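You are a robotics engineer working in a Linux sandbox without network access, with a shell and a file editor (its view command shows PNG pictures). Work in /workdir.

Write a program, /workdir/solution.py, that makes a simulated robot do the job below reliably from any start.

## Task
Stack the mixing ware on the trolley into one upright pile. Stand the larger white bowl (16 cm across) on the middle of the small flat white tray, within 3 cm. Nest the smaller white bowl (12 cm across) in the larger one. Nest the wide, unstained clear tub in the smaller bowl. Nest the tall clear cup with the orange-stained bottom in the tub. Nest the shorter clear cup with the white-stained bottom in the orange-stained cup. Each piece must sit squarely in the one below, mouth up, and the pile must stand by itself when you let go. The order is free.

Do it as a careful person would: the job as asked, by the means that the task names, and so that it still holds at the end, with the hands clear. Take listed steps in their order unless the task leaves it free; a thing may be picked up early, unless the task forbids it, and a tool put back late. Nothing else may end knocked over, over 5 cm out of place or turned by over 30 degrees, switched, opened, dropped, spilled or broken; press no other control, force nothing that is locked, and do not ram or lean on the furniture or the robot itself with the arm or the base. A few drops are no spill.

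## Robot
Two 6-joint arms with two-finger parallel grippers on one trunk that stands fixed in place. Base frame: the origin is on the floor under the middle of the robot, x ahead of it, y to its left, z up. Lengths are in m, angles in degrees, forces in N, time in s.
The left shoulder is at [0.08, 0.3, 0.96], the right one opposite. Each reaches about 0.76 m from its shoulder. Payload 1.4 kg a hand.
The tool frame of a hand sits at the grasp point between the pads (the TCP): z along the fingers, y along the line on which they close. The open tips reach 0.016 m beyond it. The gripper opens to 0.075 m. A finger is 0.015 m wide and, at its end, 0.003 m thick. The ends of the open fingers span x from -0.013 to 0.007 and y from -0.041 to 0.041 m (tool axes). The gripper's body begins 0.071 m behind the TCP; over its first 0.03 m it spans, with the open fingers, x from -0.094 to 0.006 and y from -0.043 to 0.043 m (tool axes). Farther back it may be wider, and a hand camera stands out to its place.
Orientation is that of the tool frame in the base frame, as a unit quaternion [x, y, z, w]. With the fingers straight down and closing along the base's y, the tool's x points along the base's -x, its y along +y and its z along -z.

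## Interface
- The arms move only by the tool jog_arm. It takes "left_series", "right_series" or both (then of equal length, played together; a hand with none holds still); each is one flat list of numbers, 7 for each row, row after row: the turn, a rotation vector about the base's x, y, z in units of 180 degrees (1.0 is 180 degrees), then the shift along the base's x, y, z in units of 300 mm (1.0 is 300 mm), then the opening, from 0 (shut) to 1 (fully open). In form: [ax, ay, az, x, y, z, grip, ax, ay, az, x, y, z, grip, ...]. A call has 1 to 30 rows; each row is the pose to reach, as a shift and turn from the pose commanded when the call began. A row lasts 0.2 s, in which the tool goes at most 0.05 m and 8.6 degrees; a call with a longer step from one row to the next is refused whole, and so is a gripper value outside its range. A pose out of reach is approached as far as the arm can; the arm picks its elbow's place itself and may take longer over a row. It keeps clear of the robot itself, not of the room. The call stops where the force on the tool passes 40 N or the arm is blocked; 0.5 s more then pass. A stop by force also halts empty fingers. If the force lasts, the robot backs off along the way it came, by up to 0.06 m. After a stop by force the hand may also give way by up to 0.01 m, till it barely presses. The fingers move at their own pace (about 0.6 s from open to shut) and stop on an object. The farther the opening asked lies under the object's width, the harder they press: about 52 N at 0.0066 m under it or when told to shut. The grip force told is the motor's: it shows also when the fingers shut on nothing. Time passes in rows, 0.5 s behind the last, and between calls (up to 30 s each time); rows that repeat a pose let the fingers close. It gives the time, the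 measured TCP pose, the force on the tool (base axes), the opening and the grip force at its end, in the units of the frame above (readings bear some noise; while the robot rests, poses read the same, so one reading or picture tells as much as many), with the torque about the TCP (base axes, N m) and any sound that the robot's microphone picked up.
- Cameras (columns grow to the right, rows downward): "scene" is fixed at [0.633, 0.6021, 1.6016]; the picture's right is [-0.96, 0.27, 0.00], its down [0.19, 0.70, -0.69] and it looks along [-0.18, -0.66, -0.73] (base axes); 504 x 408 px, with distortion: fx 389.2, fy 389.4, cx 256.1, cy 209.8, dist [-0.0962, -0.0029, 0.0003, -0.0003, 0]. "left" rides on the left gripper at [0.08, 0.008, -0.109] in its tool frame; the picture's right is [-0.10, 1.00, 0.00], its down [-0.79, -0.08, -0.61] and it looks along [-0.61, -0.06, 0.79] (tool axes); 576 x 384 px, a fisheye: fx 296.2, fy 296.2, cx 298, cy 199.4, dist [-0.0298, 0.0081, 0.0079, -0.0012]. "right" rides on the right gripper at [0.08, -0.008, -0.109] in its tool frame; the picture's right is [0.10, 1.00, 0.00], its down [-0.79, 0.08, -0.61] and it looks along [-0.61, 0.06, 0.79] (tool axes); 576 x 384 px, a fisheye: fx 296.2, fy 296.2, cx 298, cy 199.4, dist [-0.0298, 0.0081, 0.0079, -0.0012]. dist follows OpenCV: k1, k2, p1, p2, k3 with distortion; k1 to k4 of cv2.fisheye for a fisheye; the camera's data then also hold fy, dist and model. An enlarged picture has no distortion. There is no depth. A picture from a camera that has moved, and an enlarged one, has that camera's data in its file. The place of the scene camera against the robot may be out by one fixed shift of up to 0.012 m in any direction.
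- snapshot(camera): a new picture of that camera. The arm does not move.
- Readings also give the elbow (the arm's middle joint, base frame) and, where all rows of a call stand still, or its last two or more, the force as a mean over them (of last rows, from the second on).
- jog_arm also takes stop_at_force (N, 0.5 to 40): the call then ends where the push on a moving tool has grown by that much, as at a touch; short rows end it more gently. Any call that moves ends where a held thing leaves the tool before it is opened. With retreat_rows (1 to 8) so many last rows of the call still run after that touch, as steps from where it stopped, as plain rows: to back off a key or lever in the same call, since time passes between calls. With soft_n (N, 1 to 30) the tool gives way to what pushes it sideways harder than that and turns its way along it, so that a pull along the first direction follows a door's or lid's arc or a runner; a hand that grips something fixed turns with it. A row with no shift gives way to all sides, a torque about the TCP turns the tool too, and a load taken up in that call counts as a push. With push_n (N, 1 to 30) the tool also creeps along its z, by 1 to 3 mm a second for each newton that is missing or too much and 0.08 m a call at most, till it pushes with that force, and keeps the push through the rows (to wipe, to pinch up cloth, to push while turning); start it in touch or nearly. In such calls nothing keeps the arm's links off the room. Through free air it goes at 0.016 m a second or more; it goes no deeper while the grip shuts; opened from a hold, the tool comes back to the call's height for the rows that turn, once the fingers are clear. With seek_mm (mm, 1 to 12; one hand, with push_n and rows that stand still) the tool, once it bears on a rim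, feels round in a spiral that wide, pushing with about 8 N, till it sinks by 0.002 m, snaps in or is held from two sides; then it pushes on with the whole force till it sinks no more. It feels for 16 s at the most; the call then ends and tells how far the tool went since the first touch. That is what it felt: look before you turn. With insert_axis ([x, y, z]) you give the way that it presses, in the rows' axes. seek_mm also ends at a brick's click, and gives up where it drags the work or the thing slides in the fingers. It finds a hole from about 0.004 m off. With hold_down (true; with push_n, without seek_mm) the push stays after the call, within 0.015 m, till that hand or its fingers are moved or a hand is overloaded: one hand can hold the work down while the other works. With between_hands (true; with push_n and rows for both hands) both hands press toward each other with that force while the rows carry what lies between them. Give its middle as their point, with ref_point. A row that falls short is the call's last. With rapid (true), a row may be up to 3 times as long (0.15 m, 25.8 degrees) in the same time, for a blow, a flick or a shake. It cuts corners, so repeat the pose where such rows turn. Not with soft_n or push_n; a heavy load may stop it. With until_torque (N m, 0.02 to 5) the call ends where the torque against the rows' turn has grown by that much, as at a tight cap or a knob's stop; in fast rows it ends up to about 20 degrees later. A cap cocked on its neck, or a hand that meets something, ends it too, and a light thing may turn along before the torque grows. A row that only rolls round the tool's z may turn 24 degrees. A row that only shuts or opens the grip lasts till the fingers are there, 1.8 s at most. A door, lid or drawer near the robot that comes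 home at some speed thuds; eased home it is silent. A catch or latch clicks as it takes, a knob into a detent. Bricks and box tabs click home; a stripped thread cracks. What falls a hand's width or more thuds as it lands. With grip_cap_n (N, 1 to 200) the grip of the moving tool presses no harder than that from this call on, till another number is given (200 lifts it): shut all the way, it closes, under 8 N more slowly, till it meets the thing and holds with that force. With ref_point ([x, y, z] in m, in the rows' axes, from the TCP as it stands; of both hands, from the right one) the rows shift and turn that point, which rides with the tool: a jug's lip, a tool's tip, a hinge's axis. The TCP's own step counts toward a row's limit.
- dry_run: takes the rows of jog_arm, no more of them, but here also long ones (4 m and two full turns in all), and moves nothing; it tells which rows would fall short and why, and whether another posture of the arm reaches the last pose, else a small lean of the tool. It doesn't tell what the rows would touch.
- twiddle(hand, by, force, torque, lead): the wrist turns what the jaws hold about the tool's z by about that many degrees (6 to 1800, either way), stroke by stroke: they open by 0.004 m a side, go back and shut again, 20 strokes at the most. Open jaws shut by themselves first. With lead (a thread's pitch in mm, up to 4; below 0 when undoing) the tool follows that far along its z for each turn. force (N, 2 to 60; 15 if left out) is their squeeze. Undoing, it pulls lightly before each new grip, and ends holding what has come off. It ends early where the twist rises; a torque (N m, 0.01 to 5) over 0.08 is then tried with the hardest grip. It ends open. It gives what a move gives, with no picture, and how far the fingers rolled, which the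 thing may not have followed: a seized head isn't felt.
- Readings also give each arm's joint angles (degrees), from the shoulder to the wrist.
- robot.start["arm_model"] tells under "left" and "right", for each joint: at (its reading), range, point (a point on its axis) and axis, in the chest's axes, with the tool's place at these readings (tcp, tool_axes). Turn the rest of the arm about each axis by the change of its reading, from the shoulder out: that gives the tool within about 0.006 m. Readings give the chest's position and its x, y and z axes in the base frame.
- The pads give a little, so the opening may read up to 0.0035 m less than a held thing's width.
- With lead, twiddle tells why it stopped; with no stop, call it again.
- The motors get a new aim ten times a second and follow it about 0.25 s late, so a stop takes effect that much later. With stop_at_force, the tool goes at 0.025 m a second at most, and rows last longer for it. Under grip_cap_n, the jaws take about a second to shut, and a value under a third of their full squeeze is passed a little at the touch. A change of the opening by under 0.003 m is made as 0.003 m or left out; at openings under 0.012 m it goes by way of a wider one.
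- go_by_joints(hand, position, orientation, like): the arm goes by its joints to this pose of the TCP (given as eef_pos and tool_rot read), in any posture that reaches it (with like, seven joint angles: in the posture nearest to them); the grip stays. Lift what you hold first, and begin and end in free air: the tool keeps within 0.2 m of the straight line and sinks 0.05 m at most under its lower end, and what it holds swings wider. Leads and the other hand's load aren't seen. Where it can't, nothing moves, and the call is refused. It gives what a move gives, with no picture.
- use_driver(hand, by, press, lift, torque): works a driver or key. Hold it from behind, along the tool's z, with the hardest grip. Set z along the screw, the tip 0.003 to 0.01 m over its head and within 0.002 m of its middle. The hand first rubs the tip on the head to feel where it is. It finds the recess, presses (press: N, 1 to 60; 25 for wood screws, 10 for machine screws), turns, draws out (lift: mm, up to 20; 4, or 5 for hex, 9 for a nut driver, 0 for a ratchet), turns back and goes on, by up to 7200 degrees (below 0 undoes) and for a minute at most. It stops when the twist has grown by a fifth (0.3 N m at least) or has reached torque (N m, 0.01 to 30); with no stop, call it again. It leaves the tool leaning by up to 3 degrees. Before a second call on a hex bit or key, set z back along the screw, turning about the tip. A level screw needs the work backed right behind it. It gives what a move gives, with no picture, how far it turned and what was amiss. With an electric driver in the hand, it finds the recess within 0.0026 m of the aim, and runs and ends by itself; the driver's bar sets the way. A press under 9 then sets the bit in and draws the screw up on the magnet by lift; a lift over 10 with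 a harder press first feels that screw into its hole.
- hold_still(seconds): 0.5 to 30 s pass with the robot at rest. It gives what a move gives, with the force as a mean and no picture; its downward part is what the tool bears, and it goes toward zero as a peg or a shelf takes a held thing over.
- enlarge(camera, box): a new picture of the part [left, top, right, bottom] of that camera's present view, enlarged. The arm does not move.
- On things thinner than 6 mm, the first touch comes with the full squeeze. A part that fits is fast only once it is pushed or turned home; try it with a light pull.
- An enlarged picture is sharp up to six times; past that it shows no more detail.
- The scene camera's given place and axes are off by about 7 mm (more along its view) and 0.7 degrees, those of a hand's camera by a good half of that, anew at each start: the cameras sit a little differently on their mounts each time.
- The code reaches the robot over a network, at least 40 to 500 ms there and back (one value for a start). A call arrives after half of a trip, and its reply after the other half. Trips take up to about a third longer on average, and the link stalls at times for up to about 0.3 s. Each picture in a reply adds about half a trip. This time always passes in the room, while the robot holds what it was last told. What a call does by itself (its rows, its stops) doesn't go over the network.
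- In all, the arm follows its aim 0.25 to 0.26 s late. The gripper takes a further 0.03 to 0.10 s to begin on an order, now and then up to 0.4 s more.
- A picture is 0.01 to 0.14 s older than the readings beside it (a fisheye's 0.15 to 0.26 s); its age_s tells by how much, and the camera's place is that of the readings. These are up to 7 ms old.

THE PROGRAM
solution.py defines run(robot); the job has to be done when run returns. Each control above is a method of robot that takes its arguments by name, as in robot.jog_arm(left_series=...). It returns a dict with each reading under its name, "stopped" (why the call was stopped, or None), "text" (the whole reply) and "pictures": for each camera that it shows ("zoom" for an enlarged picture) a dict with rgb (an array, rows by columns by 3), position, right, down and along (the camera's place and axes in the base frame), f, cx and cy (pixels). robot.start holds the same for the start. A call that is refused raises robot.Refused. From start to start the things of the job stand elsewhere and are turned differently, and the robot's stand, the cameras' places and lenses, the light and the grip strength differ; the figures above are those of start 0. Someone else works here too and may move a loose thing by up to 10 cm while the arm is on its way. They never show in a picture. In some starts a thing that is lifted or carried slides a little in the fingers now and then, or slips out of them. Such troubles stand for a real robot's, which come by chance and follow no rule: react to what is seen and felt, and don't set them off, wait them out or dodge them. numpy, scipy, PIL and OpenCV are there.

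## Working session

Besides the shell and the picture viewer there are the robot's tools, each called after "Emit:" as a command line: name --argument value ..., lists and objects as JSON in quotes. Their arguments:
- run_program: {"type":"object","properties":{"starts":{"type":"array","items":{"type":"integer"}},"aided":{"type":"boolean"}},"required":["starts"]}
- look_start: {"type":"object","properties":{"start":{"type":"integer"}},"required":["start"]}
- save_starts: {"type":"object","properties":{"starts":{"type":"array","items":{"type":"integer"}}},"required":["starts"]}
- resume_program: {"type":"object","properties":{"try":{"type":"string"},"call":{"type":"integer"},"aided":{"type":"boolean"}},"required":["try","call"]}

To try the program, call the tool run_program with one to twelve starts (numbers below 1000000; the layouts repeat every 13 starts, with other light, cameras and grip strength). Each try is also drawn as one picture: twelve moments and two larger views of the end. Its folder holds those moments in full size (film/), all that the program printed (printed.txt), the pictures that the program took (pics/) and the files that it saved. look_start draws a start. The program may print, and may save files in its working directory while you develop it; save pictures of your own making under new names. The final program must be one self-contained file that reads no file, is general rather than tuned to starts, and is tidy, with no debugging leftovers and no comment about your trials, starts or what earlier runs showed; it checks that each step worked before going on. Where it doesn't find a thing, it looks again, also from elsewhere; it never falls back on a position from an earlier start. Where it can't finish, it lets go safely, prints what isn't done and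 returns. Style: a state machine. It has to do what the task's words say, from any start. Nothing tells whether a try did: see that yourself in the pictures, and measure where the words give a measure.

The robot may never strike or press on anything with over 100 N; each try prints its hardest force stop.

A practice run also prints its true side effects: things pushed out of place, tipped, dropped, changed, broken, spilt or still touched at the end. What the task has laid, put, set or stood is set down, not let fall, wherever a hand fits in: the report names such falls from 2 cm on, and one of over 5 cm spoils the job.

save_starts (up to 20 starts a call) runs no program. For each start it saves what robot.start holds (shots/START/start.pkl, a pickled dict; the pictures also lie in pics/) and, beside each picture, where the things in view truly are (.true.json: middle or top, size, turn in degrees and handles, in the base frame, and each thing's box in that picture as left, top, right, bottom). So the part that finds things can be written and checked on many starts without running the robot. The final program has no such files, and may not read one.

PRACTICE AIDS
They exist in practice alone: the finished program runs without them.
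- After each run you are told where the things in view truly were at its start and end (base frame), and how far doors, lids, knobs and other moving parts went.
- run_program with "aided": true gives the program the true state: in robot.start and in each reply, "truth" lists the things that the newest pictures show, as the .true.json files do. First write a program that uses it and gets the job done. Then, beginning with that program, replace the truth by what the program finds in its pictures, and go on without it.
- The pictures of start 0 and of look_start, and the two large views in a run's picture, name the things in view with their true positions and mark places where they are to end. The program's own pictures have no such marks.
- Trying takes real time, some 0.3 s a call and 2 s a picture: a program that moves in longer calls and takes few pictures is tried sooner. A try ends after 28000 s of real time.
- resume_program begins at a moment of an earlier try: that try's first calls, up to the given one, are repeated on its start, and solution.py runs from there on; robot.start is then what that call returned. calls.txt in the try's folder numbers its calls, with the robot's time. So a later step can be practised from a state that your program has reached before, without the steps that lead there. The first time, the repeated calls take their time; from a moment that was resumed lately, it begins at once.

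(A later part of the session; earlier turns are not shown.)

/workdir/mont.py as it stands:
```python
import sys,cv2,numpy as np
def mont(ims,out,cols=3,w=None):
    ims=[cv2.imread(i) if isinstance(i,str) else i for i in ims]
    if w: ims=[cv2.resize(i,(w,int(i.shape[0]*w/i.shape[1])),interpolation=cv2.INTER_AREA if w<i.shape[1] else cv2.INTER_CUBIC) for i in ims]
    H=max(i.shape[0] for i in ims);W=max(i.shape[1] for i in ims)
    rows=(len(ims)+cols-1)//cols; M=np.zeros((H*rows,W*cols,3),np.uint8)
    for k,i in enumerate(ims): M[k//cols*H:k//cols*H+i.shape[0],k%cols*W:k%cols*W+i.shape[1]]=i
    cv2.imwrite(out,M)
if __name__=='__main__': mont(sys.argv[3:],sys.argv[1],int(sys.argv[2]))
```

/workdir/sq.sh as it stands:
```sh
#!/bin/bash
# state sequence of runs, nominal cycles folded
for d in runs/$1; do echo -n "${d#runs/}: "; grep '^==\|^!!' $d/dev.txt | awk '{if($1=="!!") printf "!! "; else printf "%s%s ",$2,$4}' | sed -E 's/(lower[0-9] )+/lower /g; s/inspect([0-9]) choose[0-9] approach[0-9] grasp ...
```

Emit:
run_program --starts '[200,201,202,203,204,205,206,207,208,209,210,211]' --aided false

```text
start 200: the program ran to its end; ended at 190 s after 204 calls; force stops 0; side effects: none; picture: runs/021_start200/film.png
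truly, at the start (base frame, m): mixing bowl middle [0.628, 0.028, 0.826], turned -94.0 degrees; mixing tray middle [0.345, -0.015, 0.806], turned -173.0 degrees; weighing dish middle [0.382, 0.156, 0.823], turned 83.0 degrees; clear tub middle [0.42, -0.18, 0.85], turned 90.0 degrees; mixing cup middle [0.582, -0.136, 0.87], turned -99.0 degrees; mixing cup middle [0.687, 0.174, 0.855], turned 7.0 degrees; paint tube middle [0.448, -0.284, 0.812], turned 173.0 degrees; flat brush middle [0.404, 0.335, 0.905], turned -92.0 degrees; paint tube middle [0.45, -0.364, 0.812], turned -171.0 degrees; flat brush middle [0.393, 0.336, 0.898], turned -93.0 degrees; round brush middle [0.382, 0.331, 0.906], turned -94.0 degrees; brush tin middle [0.384, 0.353, 0.862], turned 90.0 degrees; flat brush middle [0.372, 0.338, 0.896], turned -95.0 degrees; flat brush middle [0.317, -0.376, 0.805], turned 94.0 degrees; flat brush middle [0.361, 0.336, 0.912], turned -96.0 degrees; paint tube middle [0.482, -0.442, 0.812], turned -173.0 degrees
truly, at the end (base frame, m): mixing bowl middle [0.344, -0.015, 0.838], turned -105.0 degrees; mixing tray middle [0.345, -0.015, 0.806], turned -173.0 degrees; weighing dish middle [0.345, -0.015, 0.839], turned 84.0 degrees; clear tub middle [0.345, -0.015, 0.889], turned 130.0 degrees; mixing cup middle [0.347, -0.016, 0.912], turned -96.0 degrees; mixing cup middle [0.347, -0.016, 0.917], turned 12.0 degrees; flat brush middle [0.361, 0.336, 0.912], turned -96.0 degrees; round brush middle [0.382, 0.331, 0.906], turned -94.0 degrees; flat brush middle [0.372, 0.338, 0.896], turned -95.0 degrees; flat brush middle [0.404, 0.335, 0.905], turned -92.0 degrees; flat brush middle [0.393, 0.336, 0.898], turned -93.0 degrees; brush tin middle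 [0.384, 0.353, 0.862], turned 90.0 degrees; flat brush middle [0.317, -0.376, 0.805], turned 94.0 degrees; paint tube middle [0.448, -0.284, 0.812], turned 173.0 degrees; paint tube middle [0.45, -0.364, 0.812], turned -171.0 degrees; paint tube middle [0.482, -0.442, 0.812], turned -173.0 degrees
Done: the pile stands 0.2 cm from the middle of the tray.

start 201: the program ran to its end; ended at 193 s after 210 calls; force stops 0; side effects: none; picture: runs/021_start201/film.png
truly, at the start (base frame, m): mixing bowl middle [0.721, 0.092, 0.826], turned 124.0 degrees; mixing tray middle [0.463, 0.095, 0.806], turned -2.0 degrees; weighing dish middle [0.47, 0.25, 0.823], turned 90.0 degrees; clear tub middle [0.47, -0.13, 0.85], turned 90.0 degrees; mixing cup middle [0.61, -0.11, 0.87], turned 90.0 degrees; mixing cup middle [0.726, 0.266, 0.855], turned -168.0 degrees; flat brush middle [0.367, -0.326, 0.805], turned 94.0 degrees; paint tube middle [0.5, -0.314, 0.812], turned -171.0 degrees; flat brush middle [0.411, 0.386, 0.912], turned -96.0 degrees; paint tube middle [0.498, -0.234, 0.812], turned 173.0 degrees; flat brush middle [0.422, 0.388, 0.896], turned -95.0 degrees; round brush middle [0.432, 0.381, 0.906], turned -94.0 degrees; flat brush middle [0.443, 0.386, 0.898], turned -93.0 degrees; brush tin middle [0.434, 0.403, 0.862], turned 90.0 degrees; flat brush middle [0.454, 0.385, 0.905], turned -92.0 degrees; paint tube middle [0.532, -0.392, 0.812], turned -173.0 degrees
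truly, at the end (base frame, m): mixing bowl middle [0.461, 0.095, 0.838], turned 136.0 degrees; mixing tray middle [0.463, 0.095, 0.806], turned -2.0 degrees; weighing dish middle [0.462, 0.093, 0.839], turned 83.0 degrees; clear tub middle [0.462, 0.092, 0.889], turned 78.0 degrees; mixing cup middle [0.464, 0.094, 0.912], turned 120.0 degrees; mixing cup middle [0.464, 0.093, 0.917], turned -168.0 degrees; flat brush middle [0.411, 0.386, 0.912], turned -96.0 degrees; round brush middle [0.432, 0.381, 0.906], turned -94.0 degrees; flat brush middle [0.422, 0.388, 0.896], turned -95.0 degrees; flat brush middle [0.443, 0.386, 0.898], turned -93.0 degrees; flat brush middle [0.454, 0.385, 0.905], turned -92.0 degrees; flat brush middle [0.367, -0.326, 0.805], turned 94.0 degrees; brush tin middle [0.434, 0.403, 0.862], turned 90.0 degrees; paint tube middle [0.5, -0.314, 0.812], turned -171.0 degrees; paint tube middle [0.498, -0.234, 0.812], turned 173.0 degrees; paint tube middle [0.532, -0.392, 0.812], turned -173.0 degrees
Done: the pile stands 0.1 cm from the middle of the tray.

start 202: the program ran to its end; ended at 245 s after 238 calls; force stops 0; side effects: none; picture: runs/021_start202/film.png
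truly, at the start (base frame, m): mixing bowl middle [0.734, 0.033, 0.826], turned -85.0 degrees; mixing tray middle [0.494, 0.016, 0.806], turned -163.0 degrees; weighing dish middle [0.52, 0.2, 0.823], turned 90.0 degrees; clear tub middle [0.52, -0.18, 0.85], turned 90.0 degrees; mixing cup middle [0.66, -0.16, 0.87], turned 90.0 degrees; mixing cup middle [0.705, 0.218, 0.855], turned -113.0 degrees; flat brush middle [0.417, -0.376, 0.805], turned 94.0 degrees; flat brush middle [0.461, 0.336, 0.912], turned -96.0 degrees; paint tube middle [0.548, -0.284, 0.812], turned 173.0 degrees; paint tube middle [0.55, -0.364, 0.812], turned -171.0 degrees; round brush middle [0.482, 0.331, 0.906], turned -94.0 degrees; brush tin middle [0.484, 0.353, 0.862], turned 90.0 degrees; flat brush middle [0.493, 0.336, 0.898], turned -93.0 degrees; flat brush middle [0.504, 0.335, 0.905], turned -92.0 degrees; paint tube middle [0.582, -0.442, 0.812], turned -173.0 degrees; paint tube middle [0.604, -0.52, 0.812], turned 151.0 degrees
truly, at the end (base frame, m): mixing bowl middle [0.493, 0.015, 0.838], turned -84.0 degrees; mixing tray middle [0.494, 0.016, 0.806], turned -163.0 degrees; weighing dish middle [0.494, 0.013, 0.839], turned 94.0 degrees; clear tub middle [0.494, 0.013, 0.889], turned 131.0 degrees; mixing cup middle [0.497, 0.016, 0.912], turned 99.0 degrees; mixing cup middle [0.497, 0.016, 0.917], turned -117.0 degrees; flat brush middle [0.461, 0.336, 0.912], turned -96.0 degrees; flat brush middle [0.472, 0.338, 0.896], turned -95.0 degrees; round brush middle [0.482, 0.331, 0.906], turned -94.0 degrees; flat brush middle [0.493, 0.336, 0.898], turned -93.0 degrees; flat brush middle [0.504, 0.335, 0.905], turned -92.0 degrees; brush tin middle [0.484,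 0.353, 0.862], turned 90.0 degrees; flat brush middle [0.417, -0.376, 0.805], turned 94.0 degrees; paint tube middle [0.548, -0.284, 0.812], turned 173.0 degrees; paint tube middle [0.55, -0.364, 0.812], turned -171.0 degrees
Done: the pile stands 0.1 cm from the middle of the tray.

start 203: the program ran to its end; ended at 196 s after 215 calls; force stops 0; side effects: none; picture: runs/021_start203/film.png
truly, at the start (base frame, m): mixing bowl middle [0.705, 0.023, 0.826], turned 173.0 degrees; mixing tray middle [0.411, -0.023, 0.806], turned -177.0 degrees; weighing dish middle [0.476, 0.181, 0.823], turned -9.0 degrees; clear tub middle [0.52, -0.18, 0.85], turned 90.0 degrees; mixing cup middle [0.66, -0.16, 0.87], turned 90.0 degrees; mixing cup middle [0.676, 0.209, 0.855], turned -119.0 degrees; flat brush middle [0.417, -0.376, 0.805], turned 94.0 degrees; flat brush middle [0.461, 0.336, 0.912], turned -96.0 degrees; paint tube middle [0.548, -0.284, 0.812], turned 173.0 degrees; flat brush middle [0.472, 0.338, 0.896], turned -95.0 degrees; paint tube middle [0.55, -0.364, 0.812], turned -171.0 degrees; round brush middle [0.482, 0.331, 0.906], turned -94.0 degrees; brush tin middle [0.484, 0.353, 0.862], turned 90.0 degrees; flat brush middle [0.493, 0.336, 0.898], turned -93.0 degrees; flat brush middle [0.504, 0.335, 0.905], turned -92.0 degrees; paint tube middle [0.582, -0.442, 0.812], turned -173.0 degrees
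truly, at the end (base frame, m): mixing bowl middle [0.408, -0.025, 0.838], turned 173.0 degrees; mixing tray middle [0.411, -0.023, 0.806], turned -177.0 degrees; weighing dish middle [0.409, -0.028, 0.839], turned -9.0 degrees; clear tub middle [0.409, -0.028, 0.889], turned 120.0 degrees; mixing cup middle [0.41, -0.026, 0.912], turned 89.0 degrees; mixing cup middle [0.41, -0.026, 0.917], turned -127.0 degrees; flat brush middle [0.461, 0.336, 0.912], turned -96.0 degrees; flat brush middle [0.472, 0.338, 0.896], turned -95.0 degrees; round brush middle [0.482, 0.331, 0.906], turned -94.0 degrees; flat brush middle [0.493, 0.336, 0.898], turned -93.0 degrees; flat brush middle [0.504, 0.335, 0.905], turned -92.0 degrees; brush tin middle [0.484, 0.353, 0.862], turned 90.0 degrees; flat brush middle [0.417, -0.376, 0.805], turned 94.0 degrees; paint tube middle [0.548, -0.284, 0.812], turned 173.0 degrees; paint tube middle [0.55, -0.364, 0.812], turned -171.0 degrees
Done: the pile stands 0.4 cm from the middle of the tray.

start 204: the program ran to its end; ended at 297 s after 231 calls; force stops 0; side effects: none; picture: runs/021_start204/film.png
truly, at the start (base frame, m): mixing bowl middle [0.684, 0.07, 0.826], turned -86.0 degrees; mixing tray middle [0.444, 0.074, 0.806], turned -92.0 degrees; weighing dish middle [0.47, 0.25, 0.823], turned 90.0 degrees; clear tub middle [0.47, -0.13, 0.85], turned 90.0 degrees; mixing cup middle [0.614, -0.077, 0.87], turned 88.0 degrees; mixing cup middle [0.637, 0.26, 0.855], turned -59.0 degrees; flat brush middle [0.367, -0.326, 0.805], turned 94.0 degrees; paint tube middle [0.5, -0.314, 0.812], turned -171.0 degrees; flat brush middle [0.411, 0.387, 0.91], turned -93.0 degrees; paint tube middle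 [0.498, -0.234, 0.812], turned 173.0 degrees; flat brush middle [0.422, 0.388, 0.896], turned -95.0 degrees; round brush middle [0.433, 0.381, 0.906], turned -94.0 degrees; flat brush middle [0.444, 0.387, 0.898], turned -93.0 degrees; brush tin middle [0.434, 0.403, 0.862], turned 90.0 degrees; flat brush middle [0.454, 0.386, 0.905], turned -91.0 degrees; paint tube middle [0.532, -0.392, 0.812], turned -173.0 degrees
truly, at the end (base frame, m): mixing bowl middle [0.443, 0.073, 0.838], turned -87.0 degrees; mixing tray middle [0.444, 0.074, 0.806], turned -92.0 degrees; weighing dish middle [0.444, 0.072, 0.839], turned 94.0 degrees; clear tub middle [0.444, 0.072, 0.889], turned 90.0 degrees; mixing cup middle [0.446, 0.072, 0.912], turned 89.0 degrees; mixing cup middle [0.446, 0.072, 0.917], turned -91.0 degrees; flat brush middle [0.411, 0.387, 0.91], turned -93.0 degrees; round brush middle [0.433, 0.381, 0.906], turned -94.0 degrees; flat brush middle [0.422, 0.388, 0.896], turned -95.0 degrees; flat brush middle [0.444, 0.387, 0.898], turned -93.0 degrees; flat brush middle [0.454, 0.386, 0.905], turned -91.0 degrees; flat brush middle [0.367, -0.326, 0.805], turned 94.0 degrees; brush tin middle [0.434, 0.403, 0.862], turned 90.0 degrees; paint tube middle [0.5, -0.314, 0.812], turned -171.0 degrees; paint tube middle [0.498, -0.234, 0.812], turned 173.0 degrees; paint tube middle [0.532, -0.392, 0.812], turned -173.0 degrees
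Done: the pile stands 0.0 cm from the middle of the tray.

start 205: the program ran to its end; ended at 194 s after 208 calls; force stops 0; side effects: none; picture: runs/021_start205/film.png
truly, at the start (base frame, m): mixing bowl middle [0.582, -0.003, 0.826], turned -77.0 degrees; mixing tray middle [0.381, 0.009, 0.806], turned -88.0 degrees; weighing dish middle [0.429, 0.19, 0.823], turned -91.0 degrees; clear tub middle [0.42, -0.18, 0.85], turned 90.0 degrees; mixing cup middle [0.56, -0.16, 0.87], turned 90.0 degrees; mixing cup middle [0.584, 0.163, 0.855], turned -88.0 degrees; paint tube middle [0.448, -0.284, 0.812], turned 173.0 degrees; flat brush middle [0.404, 0.335, 0.905], turned -92.0 degrees; paint tube middle [0.45, -0.364, 0.812], turned -171.0 degrees; flat brush middle [0.393, 0.336, 0.898], turned -93.0 degrees; round brush middle [0.382, 0.331, 0.906], turned -94.0 degrees; brush tin middle [0.384, 0.353, 0.862], turned 90.0 degrees; flat brush middle [0.372, 0.338, 0.896], turned -95.0 degrees; flat brush middle [0.317, -0.376, 0.805], turned 94.0 degrees; flat brush middle [0.361, 0.336, 0.912], turned -96.0 degrees; paint tube middle [0.482, -0.442, 0.812], turned -173.0 degrees
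truly, at the end (base frame, m): mixing bowl middle [0.38, 0.008, 0.838], turned -87.0 degrees; mixing tray middle [0.381, 0.009, 0.806], turned -88.0 degrees; weighing dish middle [0.38, 0.007, 0.839], turned -88.0 degrees; clear tub middle [0.38, 0.008, 0.889], turned 119.0 degrees; mixing cup middle [0.382, 0.008, 0.912], turned 129.0 degrees; mixing cup middle [0.382, 0.008, 0.917], turned -87.0 degrees; flat brush middle [0.361, 0.336, 0.912], turned -96.0 degrees; round brush middle [0.382, 0.331, 0.906], turned -94.0 degrees; flat brush middle [0.372, 0.338, 0.896], turned -95.0 degrees; flat brush middle [0.404, 0.335, 0.905], turned -92.0 degrees; flat brush middle [0.393, 0.336, 0.898], turned -93.0 degrees; brush tin middle [0.384, 0.353, 0.862], turned 90.0 degrees; flat brush middle [0.317, -0.376, 0.805], turned 94.0 degrees; paint tube middle [0.448, -0.284, 0.812], turned 173.0 degrees; paint tube middle [0.45, -0.364, 0.812], turned -171.0 degrees; paint tube middle [0.482, -0.442, 0.812], turned -173.0 degrees
Done: the pile stands 0.1 cm from the middle of the tray.

start 206: the program ran to its end; ended at 283 s after 221 calls; force stops 0; side effects: none; picture: runs/021_start206/film.png
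truly, at the start (base frame, m): mixing bowl middle [0.714, 0.017, 0.826], turned 95.0 degrees; mixing tray middle [0.486, 0.008, 0.806], turned 23.0 degrees; weighing dish middle [0.536, 0.194, 0.823], turned -90.0 degrees; clear tub middle [0.52, -0.18, 0.85], turned 90.0 degrees; mixing cup middle [0.66, -0.16, 0.87], turned 90.0 degrees; mixing cup middle [0.725, 0.188, 0.855], turned -110.0 degrees; flat brush middle [0.417, -0.376, 0.805], turned 94.0 degrees; flat brush middle [0.461, 0.336, 0.912], turned -96.0 degrees; paint tube middle [0.548, -0.284, 0.812], turned 173.0 degrees; paint tube middle [0.55, -0.364, 0.812], turned -171.0 degrees; round brush middle [0.482, 0.331, 0.906], turned -94.0 degrees; brush tin middle [0.484, 0.353, 0.862], turned 90.0 degrees; flat brush middle [0.493, 0.336, 0.898], turned -93.0 degrees; flat brush middle [0.504, 0.335, 0.905], turned -92.0 degrees; paint tube middle [0.582, -0.442, 0.812], turned -173.0 degrees; paint tube middle [0.604, -0.52, 0.812], turned 151.0 degrees
truly, at the end (base frame, m): mixing bowl middle [0.486, 0.008, 0.838], turned 99.0 degrees; mixing tray middle [0.486, 0.008, 0.806], turned 23.0 degrees; weighing dish middle [0.484, 0.007, 0.839], turned -117.0 degrees; clear tub middle [0.484, 0.007, 0.889], turned 128.0 degrees; mixing cup middle [0.484, 0.007, 0.912], turned 100.0 degrees; mixing cup middle [0.484, 0.007, 0.917], turned -116.0 degrees; flat brush middle [0.461, 0.336, 0.912], turned -96.0 degrees; flat brush middle [0.472, 0.338, 0.896], turned -95.0 degrees; round brush middle [0.482, 0.331, 0.906], turned -94.0 degrees; flat brush middle [0.493, 0.336, 0.898], turned -93.0 degrees; flat brush middle [0.504, 0.335, 0.905], turned -92.0 degrees; brush tin middle [0.484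, 0.353, 0.862], turned 90.0 degrees; flat brush middle [0.417, -0.376, 0.805], turned 94.0 degrees; paint tube middle [0.548, -0.284, 0.812], turned 173.0 degrees; paint tube middle [0.55, -0.364, 0.812], turned -171.0 degrees
Done: the pile stands 0.1 cm from the middle of the tray.

start 207: the program ran to its end; ended at 209 s after 193 calls; force stops 0; side effects: none; picture: runs/021_start207/film.png
truly, at the start (base frame, m): mixing bowl middle [0.657, 0.081, 0.826], turned 4.0 degrees; mixing tray middle [0.428, 0.117, 0.806], turned -15.0 degrees; weighing dish middle [0.506, 0.282, 0.823], turned 0.0 degrees; clear tub middle [0.47, -0.08, 0.85], turned 90.0 degrees; mixing cup middle [0.61, -0.06, 0.87], turned 90.0 degrees; mixing cup middle [0.659, 0.224, 0.855], turned -5.0 degrees; flat brush middle [0.367, -0.276, 0.805], turned 94.0 degrees; paint tube middle [0.5, -0.264, 0.812], turned -171.0 degrees; round brush middle [0.432, 0.431, 0.906], turned -94.0 degrees; flat brush middle [0.411, 0.436, 0.912], turned -96.0 degrees; flat brush middle [0.422, 0.438, 0.896], turned -95.0 degrees; flat brush middle [0.443, 0.436, 0.898], turned -93.0 degrees; flat brush middle [0.454, 0.435, 0.905], turned -92.0 degrees; paint tube middle [0.532, -0.342, 0.812], turned -173.0 degrees; brush tin middle [0.434, 0.453, 0.862], turned 90.0 degrees; paint tube middle [0.498, -0.184, 0.812], turned 173.0 degrees
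truly, at the end (base frame, m): mixing bowl middle [0.426, 0.118, 0.838], turned 4.0 degrees; mixing tray middle [0.428, 0.117, 0.806], turned -15.0 degrees; weighing dish middle [0.427, 0.118, 0.839], turned -30.0 degrees; clear tub middle [0.426, 0.118, 0.889], turned 91.0 degrees; mixing cup middle [0.429, 0.118, 0.912], turned 109.0 degrees; mixing cup middle [0.429, 0.118, 0.917], turned 1.0 degrees; flat brush middle [0.411, 0.436, 0.912], turned -96.0 degrees; round brush middle [0.432, 0.431, 0.906], turned -94.0 degrees; flat brush middle [0.422, 0.438, 0.896], turned -95.0 degrees; flat brush middle [0.443, 0.436, 0.898], turned -93.0 degrees; flat brush middle [0.454, 0.435, 0.905], turned -92.0 degrees; flat brush middle [0.367, -0.276, 0.805], turned 94.0 degrees; brush tin middle [0.434, 0.453, 0.862], turned 90.0 degrees; paint tube middle [0.5, -0.264, 0.812], turned -171.0 degrees; paint tube middle [0.498, -0.184, 0.812], turned 173.0 degrees; paint tube middle [0.532, -0.342, 0.812], turned -173.0 degrees
Done: the pile stands 0.3 cm from the middle of the tray.

start 208: the program ran to its end; ended at 232 s after 209 calls; force stops 0; side effects: none; picture: runs/021_start208/film.png
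truly, at the start (base frame, m): mixing bowl middle [0.728, 0.017, 0.826], turned -8.0 degrees; mixing tray middle [0.458, 0.014, 0.806], turned -168.0 degrees; weighing dish middle [0.484, 0.186, 0.823], turned 174.0 degrees; clear tub middle [0.52, -0.18, 0.85], turned 90.0 degrees; mixing cup middle [0.66, -0.16, 0.87], turned 90.0 degrees; mixing cup middle [0.632, 0.289, 0.855], turned 163.0 degrees; flat brush middle [0.417, -0.376, 0.805], turned 94.0 degrees; flat brush middle [0.461, 0.336, 0.912], turned -96.0 degrees; paint tube middle [0.548, -0.284, 0.812], turned 173.0 degrees; flat brush middle [0.472, 0.338, 0.896], turned -95.0 degrees; paint tube middle [0.55, -0.364, 0.812], turned -171.0 degrees; round brush middle [0.482, 0.331, 0.906], turned -94.0 degrees; brush tin middle [0.484, 0.353, 0.862], turned 90.0 degrees; flat brush middle [0.493, 0.336, 0.898], turned -93.0 degrees; flat brush middle [0.504, 0.335, 0.905], turned -92.0 degrees; paint tube middle [0.582, -0.442, 0.812], turned -173.0 degrees
truly, at the end (base frame, m): mixing bowl middle [0.454, 0.013, 0.838], turned -6.0 degrees; mixing tray middle [0.458, 0.014, 0.806], turned -168.0 degrees; weighing dish middle [0.455, 0.012, 0.839], turned 175.0 degrees; clear tub middle [0.454, 0.012, 0.889], turned 139.0 degrees; mixing cup middle [0.456, 0.013, 0.912], turned 121.0 degrees; mixing cup middle [0.456, 0.013, 0.917], turned 121.0 degrees; flat brush middle [0.461, 0.336, 0.912], turned -96.0 degrees; flat brush middle [0.472, 0.338, 0.896], turned -95.0 degrees; round brush middle [0.482, 0.331, 0.906], turned -94.0 degrees; flat brush middle [0.493, 0.336, 0.898], turned -93.0 degrees; flat brush middle [0.504, 0.335, 0.905], turned -92.0 degrees; brush tin middle [0.484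, 0.353, 0.862], turned 90.0 degrees; flat brush middle [0.417, -0.376, 0.805], turned 94.0 degrees; paint tube middle [0.548, -0.284, 0.812], turned 173.0 degrees; paint tube middle [0.55, -0.364, 0.812], turned -171.0 degrees
Done: the pile stands 0.4 cm from the middle of the tray.

start 209: the program ran to its end; ended at 251 s after 224 calls; force stops 0; side effects: none; picture: runs/021_start209/film.png
truly, at the start (base frame, m): mixing bowl middle [0.67, 0.038, 0.826], turned 84.0 degrees; mixing tray middle [0.48, 0.0, 0.806], turned 90.0 degrees; weighing dish middle [0.47, 0.2, 0.823], turned 90.0 degrees; clear tub middle [0.47, -0.18, 0.85], turned 90.0 degrees; mixing cup middle [0.629, -0.13, 0.87], turned -31.0 degrees; mixing cup middle [0.685, 0.205, 0.855], turned -35.0 degrees; flat brush middle [0.367, -0.376, 0.805], turned 94.0 degrees; flat brush middle [0.411, 0.336, 0.912], turned -96.0 degrees; round brush middle [0.432, 0.331, 0.906], turned -94.0 degrees; flat brush middle [0.422, 0.338, 0.896], turned -95.0 degrees; paint tube middle [0.498, -0.284, 0.812], turned 173.0 degrees; flat brush middle [0.443, 0.336, 0.898], turned -93.0 degrees; flat brush middle [0.454, 0.335, 0.905], turned -92.0 degrees; paint tube middle [0.5, -0.364, 0.812], turned -171.0 degrees; brush tin middle [0.434, 0.353, 0.862], turned 90.0 degrees; paint tube middle [0.532, -0.442, 0.812], turned -173.0 degrees
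truly, at the end (base frame, m): mixing bowl middle [0.481, -0.001, 0.838], turned 74.0 degrees; mixing tray middle [0.48, 0.0, 0.806], turned 90.0 degrees; weighing dish middle [0.482, -0.001, 0.839], turned 82.0 degrees; clear tub middle [0.482, -0.001, 0.889], turned 120.0 degrees; mixing cup middle [0.483, 0.002, 0.912], turned -20.0 degrees; mixing cup middle [0.483, 0.002, 0.917], turned -56.0 degrees; flat brush middle [0.411, 0.336, 0.912], turned -96.0 degrees; round brush middle [0.432, 0.331, 0.906], turned -94.0 degrees; flat brush middle [0.422, 0.338, 0.896], turned -95.0 degrees; flat brush middle [0.443, 0.336, 0.898], turned -93.0 degrees; flat brush middle [0.454, 0.335, 0.905], turned -92.0 degrees; brush tin middle [0.434, 0.353, 0.862], turned 90.0 degrees; flat brush middle [0.367, -0.376, 0.805], turned 94.0 degrees; paint tube middle [0.498, -0.284, 0.812], turned 173.0 degrees; paint tube middle [0.5, -0.364, 0.812], turned -171.0 degrees; paint tube middle [0.532, -0.442, 0.812], turned -173.0 degrees
Done: the pile stands 0.2 cm from the middle of the tray.

start 210: the program ran to its end; ended at 254 s after 226 calls; force stops 0; side effects: none; picture: runs/021_start210/film.png
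truly, at the start (base frame, m): mixing bowl middle [0.637, 0.012, 0.826], turned 19.0 degrees; mixing tray middle [0.373, 0.027, 0.806], turned 167.0 degrees; weighing dish middle [0.547, 0.23, 0.823], turned -112.0 degrees; clear tub middle [0.426, -0.173, 0.85], turned -173.0 degrees; mixing cup middle [0.56, -0.16, 0.87], turned 90.0 degrees; mixing cup middle [0.7, 0.197, 0.855], turned -122.0 degrees; paint tube middle [0.448, -0.284, 0.812], turned 173.0 degrees; flat brush middle [0.404, 0.335, 0.904], turned -91.0 degrees; paint tube middle [0.45, -0.364, 0.812], turned -171.0 degrees; flat brush middle [0.393, 0.336, 0.898], turned -93.0 degrees; round brush middle [0.382, 0.331, 0.906], turned -95.0 degrees; brush tin middle [0.384, 0.353, 0.862], turned 90.0 degrees; flat brush middle [0.372, 0.338, 0.896], turned -96.0 degrees; flat brush middle [0.317, -0.376, 0.805], turned 94.0 degrees; flat brush middle [0.361, 0.336, 0.912], turned -97.0 degrees; paint tube middle [0.482, -0.442, 0.812], turned -173.0 degrees
truly, at the end (base frame, m): mixing bowl middle [0.37, 0.025, 0.838], turned 30.0 degrees; mixing tray middle [0.373, 0.027, 0.806], turned 167.0 degrees; weighing dish middle [0.371, 0.022, 0.839], turned -162.0 degrees; clear tub middle [0.371, 0.023, 0.889], turned -123.0 degrees; mixing cup middle [0.37, 0.023, 0.912], turned 122.0 degrees; mixing cup middle [0.37, 0.023, 0.917], turned -130.0 degrees; flat brush middle [0.361, 0.336, 0.912], turned -97.0 degrees; round brush middle [0.382, 0.331, 0.906], turned -95.0 degrees; flat brush middle [0.372, 0.338, 0.896], turned -96.0 degrees; flat brush middle [0.393, 0.336, 0.898], turned -93.0 degrees; flat brush middle [0.404, 0.335, 0.904], turned -91.0 degrees; brush tin middle [0.384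, 0.353, 0.862], turned 90.0 degrees; flat brush middle [0.317, -0.376, 0.805], turned 94.0 degrees; paint tube middle [0.448, -0.284, 0.812], turned 173.0 degrees; paint tube middle [0.45, -0.364, 0.812], turned -171.0 degrees; paint tube middle [0.482, -0.442, 0.812], turned -173.0 degrees
Done: the pile stands 0.4 cm from the middle of the tray.

start 211: the program ran to its end; ended at 265 s after 209 calls; force stops 0; side effects: none; picture: runs/021_start211/film.png
truly, at the start (base frame, m): mixing bowl middle [0.71, 0.0, 0.826], turned 90.0 degrees; mixing tray middle [0.416, -0.005, 0.806], turned 164.0 degrees; weighing dish middle [0.428, 0.178, 0.823], turned 100.0 degrees; clear tub middle [0.52, -0.18, 0.85], turned 90.0 degrees; mixing cup middle [0.66, -0.16, 0.87], turned 90.0 degrees; mixing cup middle [0.702, 0.236, 0.855], turned -94.0 degrees; flat brush middle [0.417, -0.376, 0.805], turned 94.0 degrees; flat brush middle [0.461, 0.336, 0.912], turned -96.0 degrees; paint tube middle [0.548, -0.284, 0.812], turned 173.0 degrees; flat brush middle [0.472, 0.338, 0.896], turned -95.0 degrees; paint tube middle [0.55, -0.364, 0.812], turned -171.0 degrees; round brush middle [0.482, 0.331, 0.906], turned -94.0 degrees; brush tin middle [0.484, 0.353, 0.862], turned 90.0 degrees; flat brush middle [0.493, 0.336, 0.898], turned -93.0 degrees; flat brush middle [0.504, 0.335, 0.905], turned -92.0 degrees; paint tube middle [0.582, -0.442, 0.812], turned -173.0 degrees
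truly, at the end (base frame, m): mixing bowl middle [0.416, -0.006, 0.838], turned 89.0 degrees; mixing tray middle [0.416, -0.005, 0.806], turned 164.0 degrees; weighing dish middle [0.417, -0.006, 0.839], turned 98.0 degrees; clear tub middle [0.417, -0.006, 0.889], turned 108.0 degrees; mixing cup middle [0.417, -0.002, 0.912], turned 92.0 degrees; mixing cup middle [0.417, -0.002, 0.917], turned -88.0 degrees; flat brush middle [0.461, 0.336, 0.912], turned -96.0 degrees; flat brush middle [0.472, 0.338, 0.896], turned -95.0 degrees; round brush middle [0.482, 0.331, 0.906], turned -94.0 degrees; flat brush middle [0.493, 0.336, 0.898], turned -93.0 degrees; flat brush middle [0.504, 0.335, 0.905], turned -92.0 degrees; brush tin middle [0.484, 0.353, 0.862], turned 90.0 degrees; flat brush middle [0.417, -0.376, 0.805], turned 94.0 degrees; paint tube middle [0.548, -0.284, 0.812], turned 173.0 degrees; paint tube middle [0.55, -0.364, 0.812], turned -171.0 degrees
Done: the pile stands 0.1 cm from the middle of the tray.
```

```bash
cd /workdir && python3 - <<'E'
import glob,cv2,re
from mont import mont
ims=[]
for s in range(200,212):
    d=f'runs/021_start{s}'
    q=''.join(l.split()[3][0] for l in open(d+'/calls.txt') if l.strip())
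    # a lift is followed by: snapshot, one enlarge, one move, snapshot, two enlarges
    print(s,'carries',len(re.findall('jsej+see',q)),'releases of last cup',len(re.findall('jej',q)),'returns home',len(re.findall('jjse+',q)), 'files',sorted({re.sub(r'^\d+_','',f.split('/')[-1]) for f in glob.glob(d+'/pics/*.png')}))
    if s in (202,204,209,210): print('   ',q)
    f=sorted(glob.glob(d+'/pics/*.png'))[-2]
    i=cv2.imread(f); i=cv2.resize(i,(360,292)); cv2.putText(i,str(s),(5,22),0,0.8,(0,255,255),2); ims.append(i)
mont(ims,'v/a.png',4)
E
```

```text
200 carries 5 releases of last cup 1 returns home 14 files ['left.png', 'right.png', 'scene.png', 'zoom.png']
201 carries 5 releases of last cup 1 returns home 12 files ['left.png', 'right.png', 'scene.png', 'zoom.png']
202 carries 6 releases of last cup 1 returns home 17 files ['left.png', 'right.png', 'scene.png', 'zoom.png']
    jseeeeeeesseeeeeeejsjjjjsjjjjjjjjsejseejjjseejjjjjseeeeeejsjjsjjjjjsejjjjseeseeeeejsjjsjjjjsejseejjseejseejjjjseeeeejsjjjsjjjjjsejseejjjjjseejseejjjjseeeejsjjjsjjjjsejseejjjjjseejseejseejjjjjjseeejsjjjsjjjsejseejjseejseejseejjjjejjseeeeee
203 carries 5 releases of last cup 1 returns home 13 files ['left.png', 'right.png', 'scene.png', 'zoom.png']
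204 carries 5 releases of last cup 2 returns home 16 files ['left.png', 'right.png', 'scene.png', 'zoom.png']
    jseeeeeeesseeeeeeejsjjjjsjjjjsejseejjjseejjjjseeeeeejsjjjsjjjjsejseejjseejseejjjjseeeeejsjjjsjjjjjjjjsejseejjseejseejjjjjseeeejsjseeseeejsjjjsjjjjjjsejseejjseejseejseejjjjseeejsjjjsjjjsejseejjseejseejseejjejjjjjseejseejjjejjseeeeee
205 carries 5 releases of last cup 1 returns home 13 files ['left.png', 'right.png', 'scene.png', 'zoom.png']
206 carries 5 releases of last cup 1 returns home 13 files ['left.png', 'right.png', 'scene.png', 'zoom.png']
207 carries 5 releases of last cup 1 returns home 12 files ['left.png', 'right.png', 'scene.png', 'zoom.png']
208 carries 5 releases of last cup 1 returns home 14 files ['left.png', 'right.png', 'scene.png', 'zoom.png']
209 carries 5 releases of last cup 2 returns home 14 files ['left.png', 'right.png', 'scene.png', 'zoom.png']
    jseeeeeeesseeeeeeejsjjjsjjjjsejseejseejjjjjseeeeeejsjjsjjjjsejseejjjjjseejseejseejjjjseeeeejsjjjsjjjjsejseejjjseejseejjjjseeeejsjjjsjjjjjjsejseejseejseejseejjjjjjseeejsjjsjjjjsejseejjjseejseejseejjjjejjjjseejseejjjejjseeeeee
210 carries 5 releases of last cup 1 returns home 15 files ['left.png', 'right.png', 'scene.png', 'zoom.png']
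    jseeeeeeesseeeeeeejsjjjjjsjjjjsejseejjseejjjjseeeeeejsjseeseeeeejsjjsjjjjjjsejseejjjjjseejseejjjjseeeeejsjjjjsjjjjsejseejjseejseejjjjseeeejsjjsjjjjjjjsejseejjseejseejseejjjjjjseeejsjjjsjjjjjjjsejseejjjjseejseejseejjjejjseeeeee
211 carries 5 releases of last cup 1 returns home 15 files ['left.png', 'right.png', 'scene.png', 'zoom.png']
```

View /workdir/v/a.png

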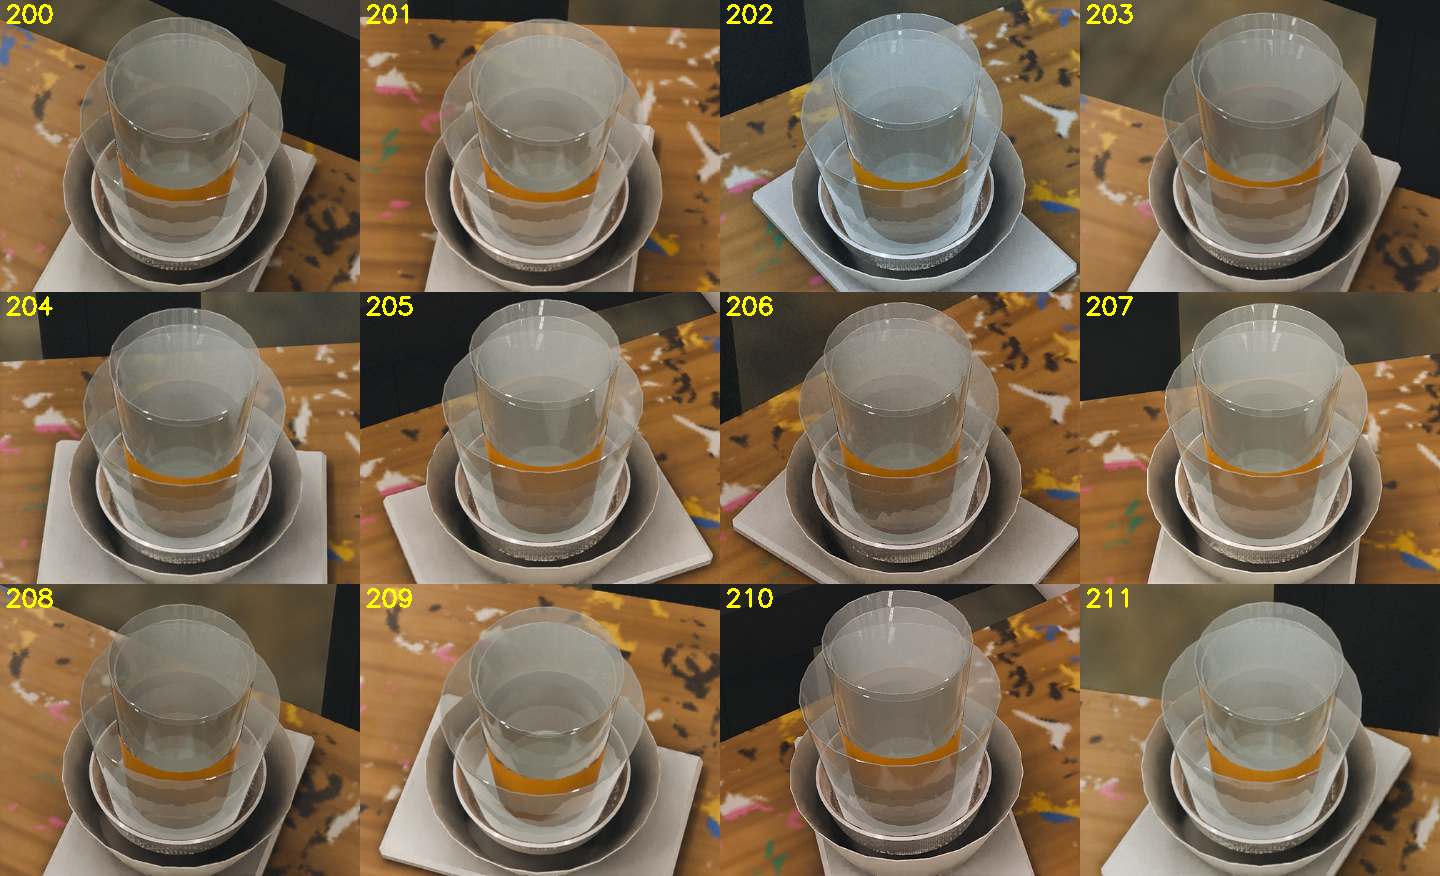

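```bash
cd /workdir && python3 - <<'E'
import glob,cv2,re
from mont import mont
ims=[]
for s,a,b in ((202,66,78),(204,124,136),(210,50,63)):
    d=f'runs/021_start{s}'
    calls=[l.split() for l in open(d+'/calls.txt') if l.strip()]
    pics=sorted(f for f in glob.glob(d+'/pics/*.png') if not f.split('/')[-1].startswith('000'))
    pc=[c for c in calls if c[3] in('snapshot','enlarge')]
    print(s,len(pics),len(pc),' '.join(f'{c[0]}:{c[3][0]}({c[1]})' for c in calls[a-1:b]))
    sel=[(c,f) for c,f in zip(pc,pics) if a<=int(c[0])<=b]
    sc=[(c,f) for c,f in zip(pc,pics) if 'scene' in f]
    show=[sc[0]]+sel[:3]+[sc[-1]]
    if s!=202: show=[sc[0]]+[x for x in sel if 'zoom' not in x[1]][:3]+[sc[-1]]
    show=(show+show)[:5]
    for c,f in show:
        i=cv2.resize(cv2.imread(f),(340,260)); cv2.putText(i,f'{s} #{c[0]} {f.split("_")[-1][:-4]}',(5,18),0,0.55,(0,255,255),2); ims.append(i)
mont(ims,'v/a.png',5)
E
```

```text
202 128 128 66:j(70.5) 67:j(72.0) 68:s(72.2) 69:e(72.5) 70:j(75.3) 71:j(76.5) 72:j(78.4) 73:j(81.3) 74:s(81.5) 75:e(82.1) 76:e(82.4) 77:s(82.7) 78:e(83.4)
204 130 130 124:e(160.4) 125:e(161.1) 126:e(161.7) 127:j(166.2) 128:s(166.5) 129:j(171.0) 130:s(171.3) 131:e(172.2) 132:e(172.8) 133:s(173.4) 134:e(174.3) 135:e(174.9) 136:e(175.6)
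210 125 125 50:e(57.4) 51:e(57.8) 52:e(58.3) 53:j(62.7) 54:s(63.0) 55:j(66.9) 56:s(67.2) 57:e(68.0) 58:e(68.4) 59:s(68.8) 60:e(69.6) 61:e(70.0) 62:e(70.5) 63:e(71.0)
```

View /workdir/v/a.png

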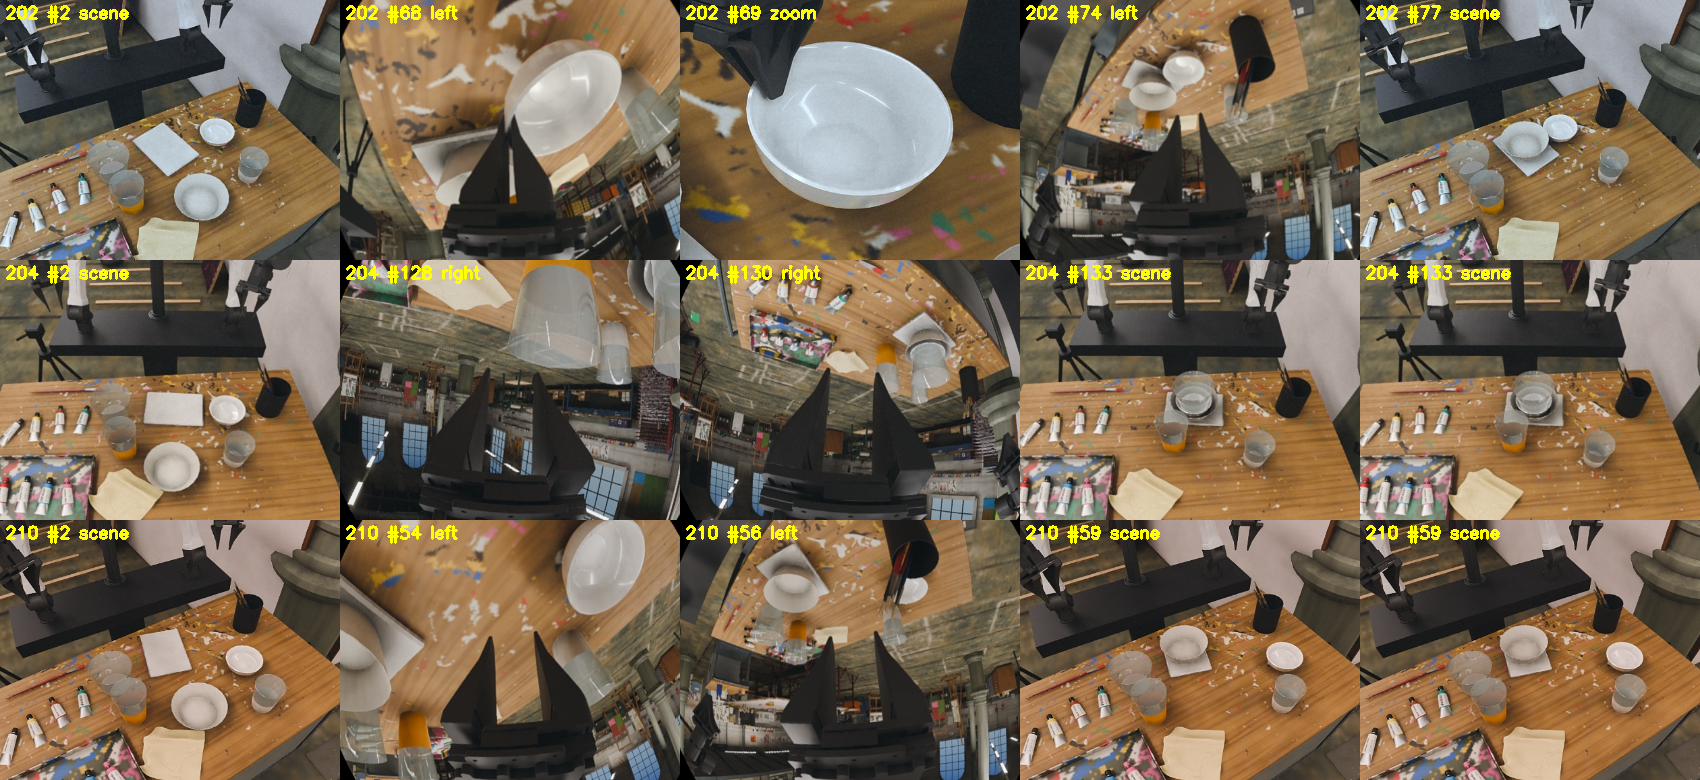

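```bash
cd /workdir; cat mkinj.py; ./sq.sh '012*' | grep -v ' \. \. \. \. \. finish5' | cut -c1-420;  ./sq.sh '013*' | grep -v ' \. \. \. \. \. finish5' | cut -c1-420; ls runs | grep -E '^01[23]' | tr '\n' ' '
```

```text
"""mkinj.py 'layout:level,kind,value;level,kind,value' ... -> src/z_inj.py (dev only; empty without arguments)"""
from dev import *
tab={}
for a in sys.argv[1:]:
    lay,spec=a.split(':'); lay=int(lay)%13
    c=(.381,.009) if lay==10 else things(json.load(open(f'shots/{lay}/pics/000_scene.true.json'))['things'])['tray']['centre']
    tab[round(c[0]*1e3),round(c[1]*1e3)]=[(int(s.split(',')[0]),s.split(',')[1],float(s.split(',')[2])) for s in spec.split(';')]
open('src/z_inj.py','w').write('' if not tab else '_INJ=%r\n'%tab+'''
def _todo(kind):
    j=_ST['job']
    if 'inj' not in _ST:
        c=_TRUTH['tray']['centre']; _ST['inj']=list(next((v for k,v in _INJ.items() if abs(k[0]-c[0]*1e3)<2.5 and abs(k[1]-c[1]*1e3)<2.5),[]))
    for e in _ST['inj']:
        if e[0]==j.level and e[1]==kind: _ST['inj'].remove(e); _say('## INJECT',e); return e[2]
_play=Rig.play
def _play2(self,courses):
    if _ST['state'] in('lift','carry','lower'):
        f=_todo(_ST['state'])
        if f is not None:
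            (arm,poses),=courses.items(); k=max(1,int(round(len(poses)*f)))
            _play(self,{arm:poses[:k]}); arm.opening=0.012; _play(self,{arm:np.array([arm.aim]*2)}); arm.opening=0.0; _play(self,{arm:np.array([arm.aim]*2)})
            raise Setback('injected slip')
    return _play(self,courses)
Rig.play=_play2
_carry=Job.carry
def _carry2(self):
    f=_todo('shift')
    if f is not None:
        for t in self.pile: t.local=shifted(t.local,(f*.6,f*.8,0))
    return _carry(self)
Job.carry=_carry2
_pp=pinch_poses
def pinch_poses(shape,depth):
    o,s,a=_pp(shape,depth); f=_todo('tilt')
    if f is not None:
        lean=np.degrees(np.linalg.norm(difference(o,s)[1],axis=-1)); a=a+20*(np.abs(lean-f)>1)
    return o,s,a
''')
012_start40:  . . . . inspect4 choose4 approach4 !! recover4 withdraw4 . finish5 
012_start41:  . inspect1 choose1 approach1 !! recover1 withdraw1 . . . . finish5 
012_start42:  inspect0 choose0 approach0 grasp0 lift0 carry0 !! recover0 withdraw0 verify0 . inspect1 choose1 approach1 grasp1 lift1 carry1 !! recover1 withdraw1 verify1 inspect1 look_around1 choose1 approach1 !! recover1 withdraw1 inspect1 choose1 !! recover1 withdraw1 inspect1 choose1 !! recover1 withdraw1 inspect1 look_around1 choose1 !! recover1 withdraw1 inspect1 choose1 !! recover1 withdraw1 inspect1 look_aroun
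012_start46:  . inspect1 choose1 approach1 !! recover1 withdraw1 inspect1 choose1 !! recover1 withdraw1 inspect1 choose1 approach1 grasp1 lift1 carry1 align1 lower !! recover1 withdraw1 verify1 inspect1 choose1 approach1 grasp1 !! recover1 withdraw1 inspect1 choose1 approach1 grasp1 lift1 carry1 align1 follow_pile1 put_back1 withdraw1 verify1 inspect1 choose1 approach1 grasp1 lift1 carry1 align1 follow_pile1 put_back
013_start46:  . inspect1 choose1 approach1 !! recover1 withdraw1 . . . inspect4 choose4 approach4 grasp4 lift4 carry4 align4 lower release4 twist4 lower release4 withdraw4 verify4 finish5 
013_start49:  . . . . inspect4 choose4 approach4 grasp4 lift4 carry4 align4 lower release4 twist4 lower release4 withdraw4 verify4 finish5 
013_start55:  inspect0 choose0 approach0 grasp0 lift0 carry0 !! recover0 put_back0 withdraw0 verify0 . inspect1 choose1 approach1 !! recover1 withdraw1 inspect1 choose1 approach1 grasp1 lift1 carry1 align1 lower !! recover1 withdraw1 verify1 . . . finish5 
013_start56:  . . inspect2 choose2 approach2 !! recover2 withdraw2 inspect2 choose2 approach2 grasp2 lift2 carry2 !! recover2 withdraw2 verify2 . inspect3 choose3 approach3 grasp3 lift3 carry3 !! recover3 withdraw3 verify3 . inspect4 choose4 approach4 grasp4 lift4 carry4 !! recover4 withdraw4 verify4 inspect4 choose4 !! recover4 withdraw4 inspect4 choose4 !! recover4 withdraw4 inspect4 choose4 !! recover4 withdraw4 i
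012_start39 012_start40 012_start41 012_start42 012_start43 012_start44 012_start45 012_start46 012_start47 012_start48 013_start46 013_start49 013_start50 013_start51 013_start55 013_start56 
```

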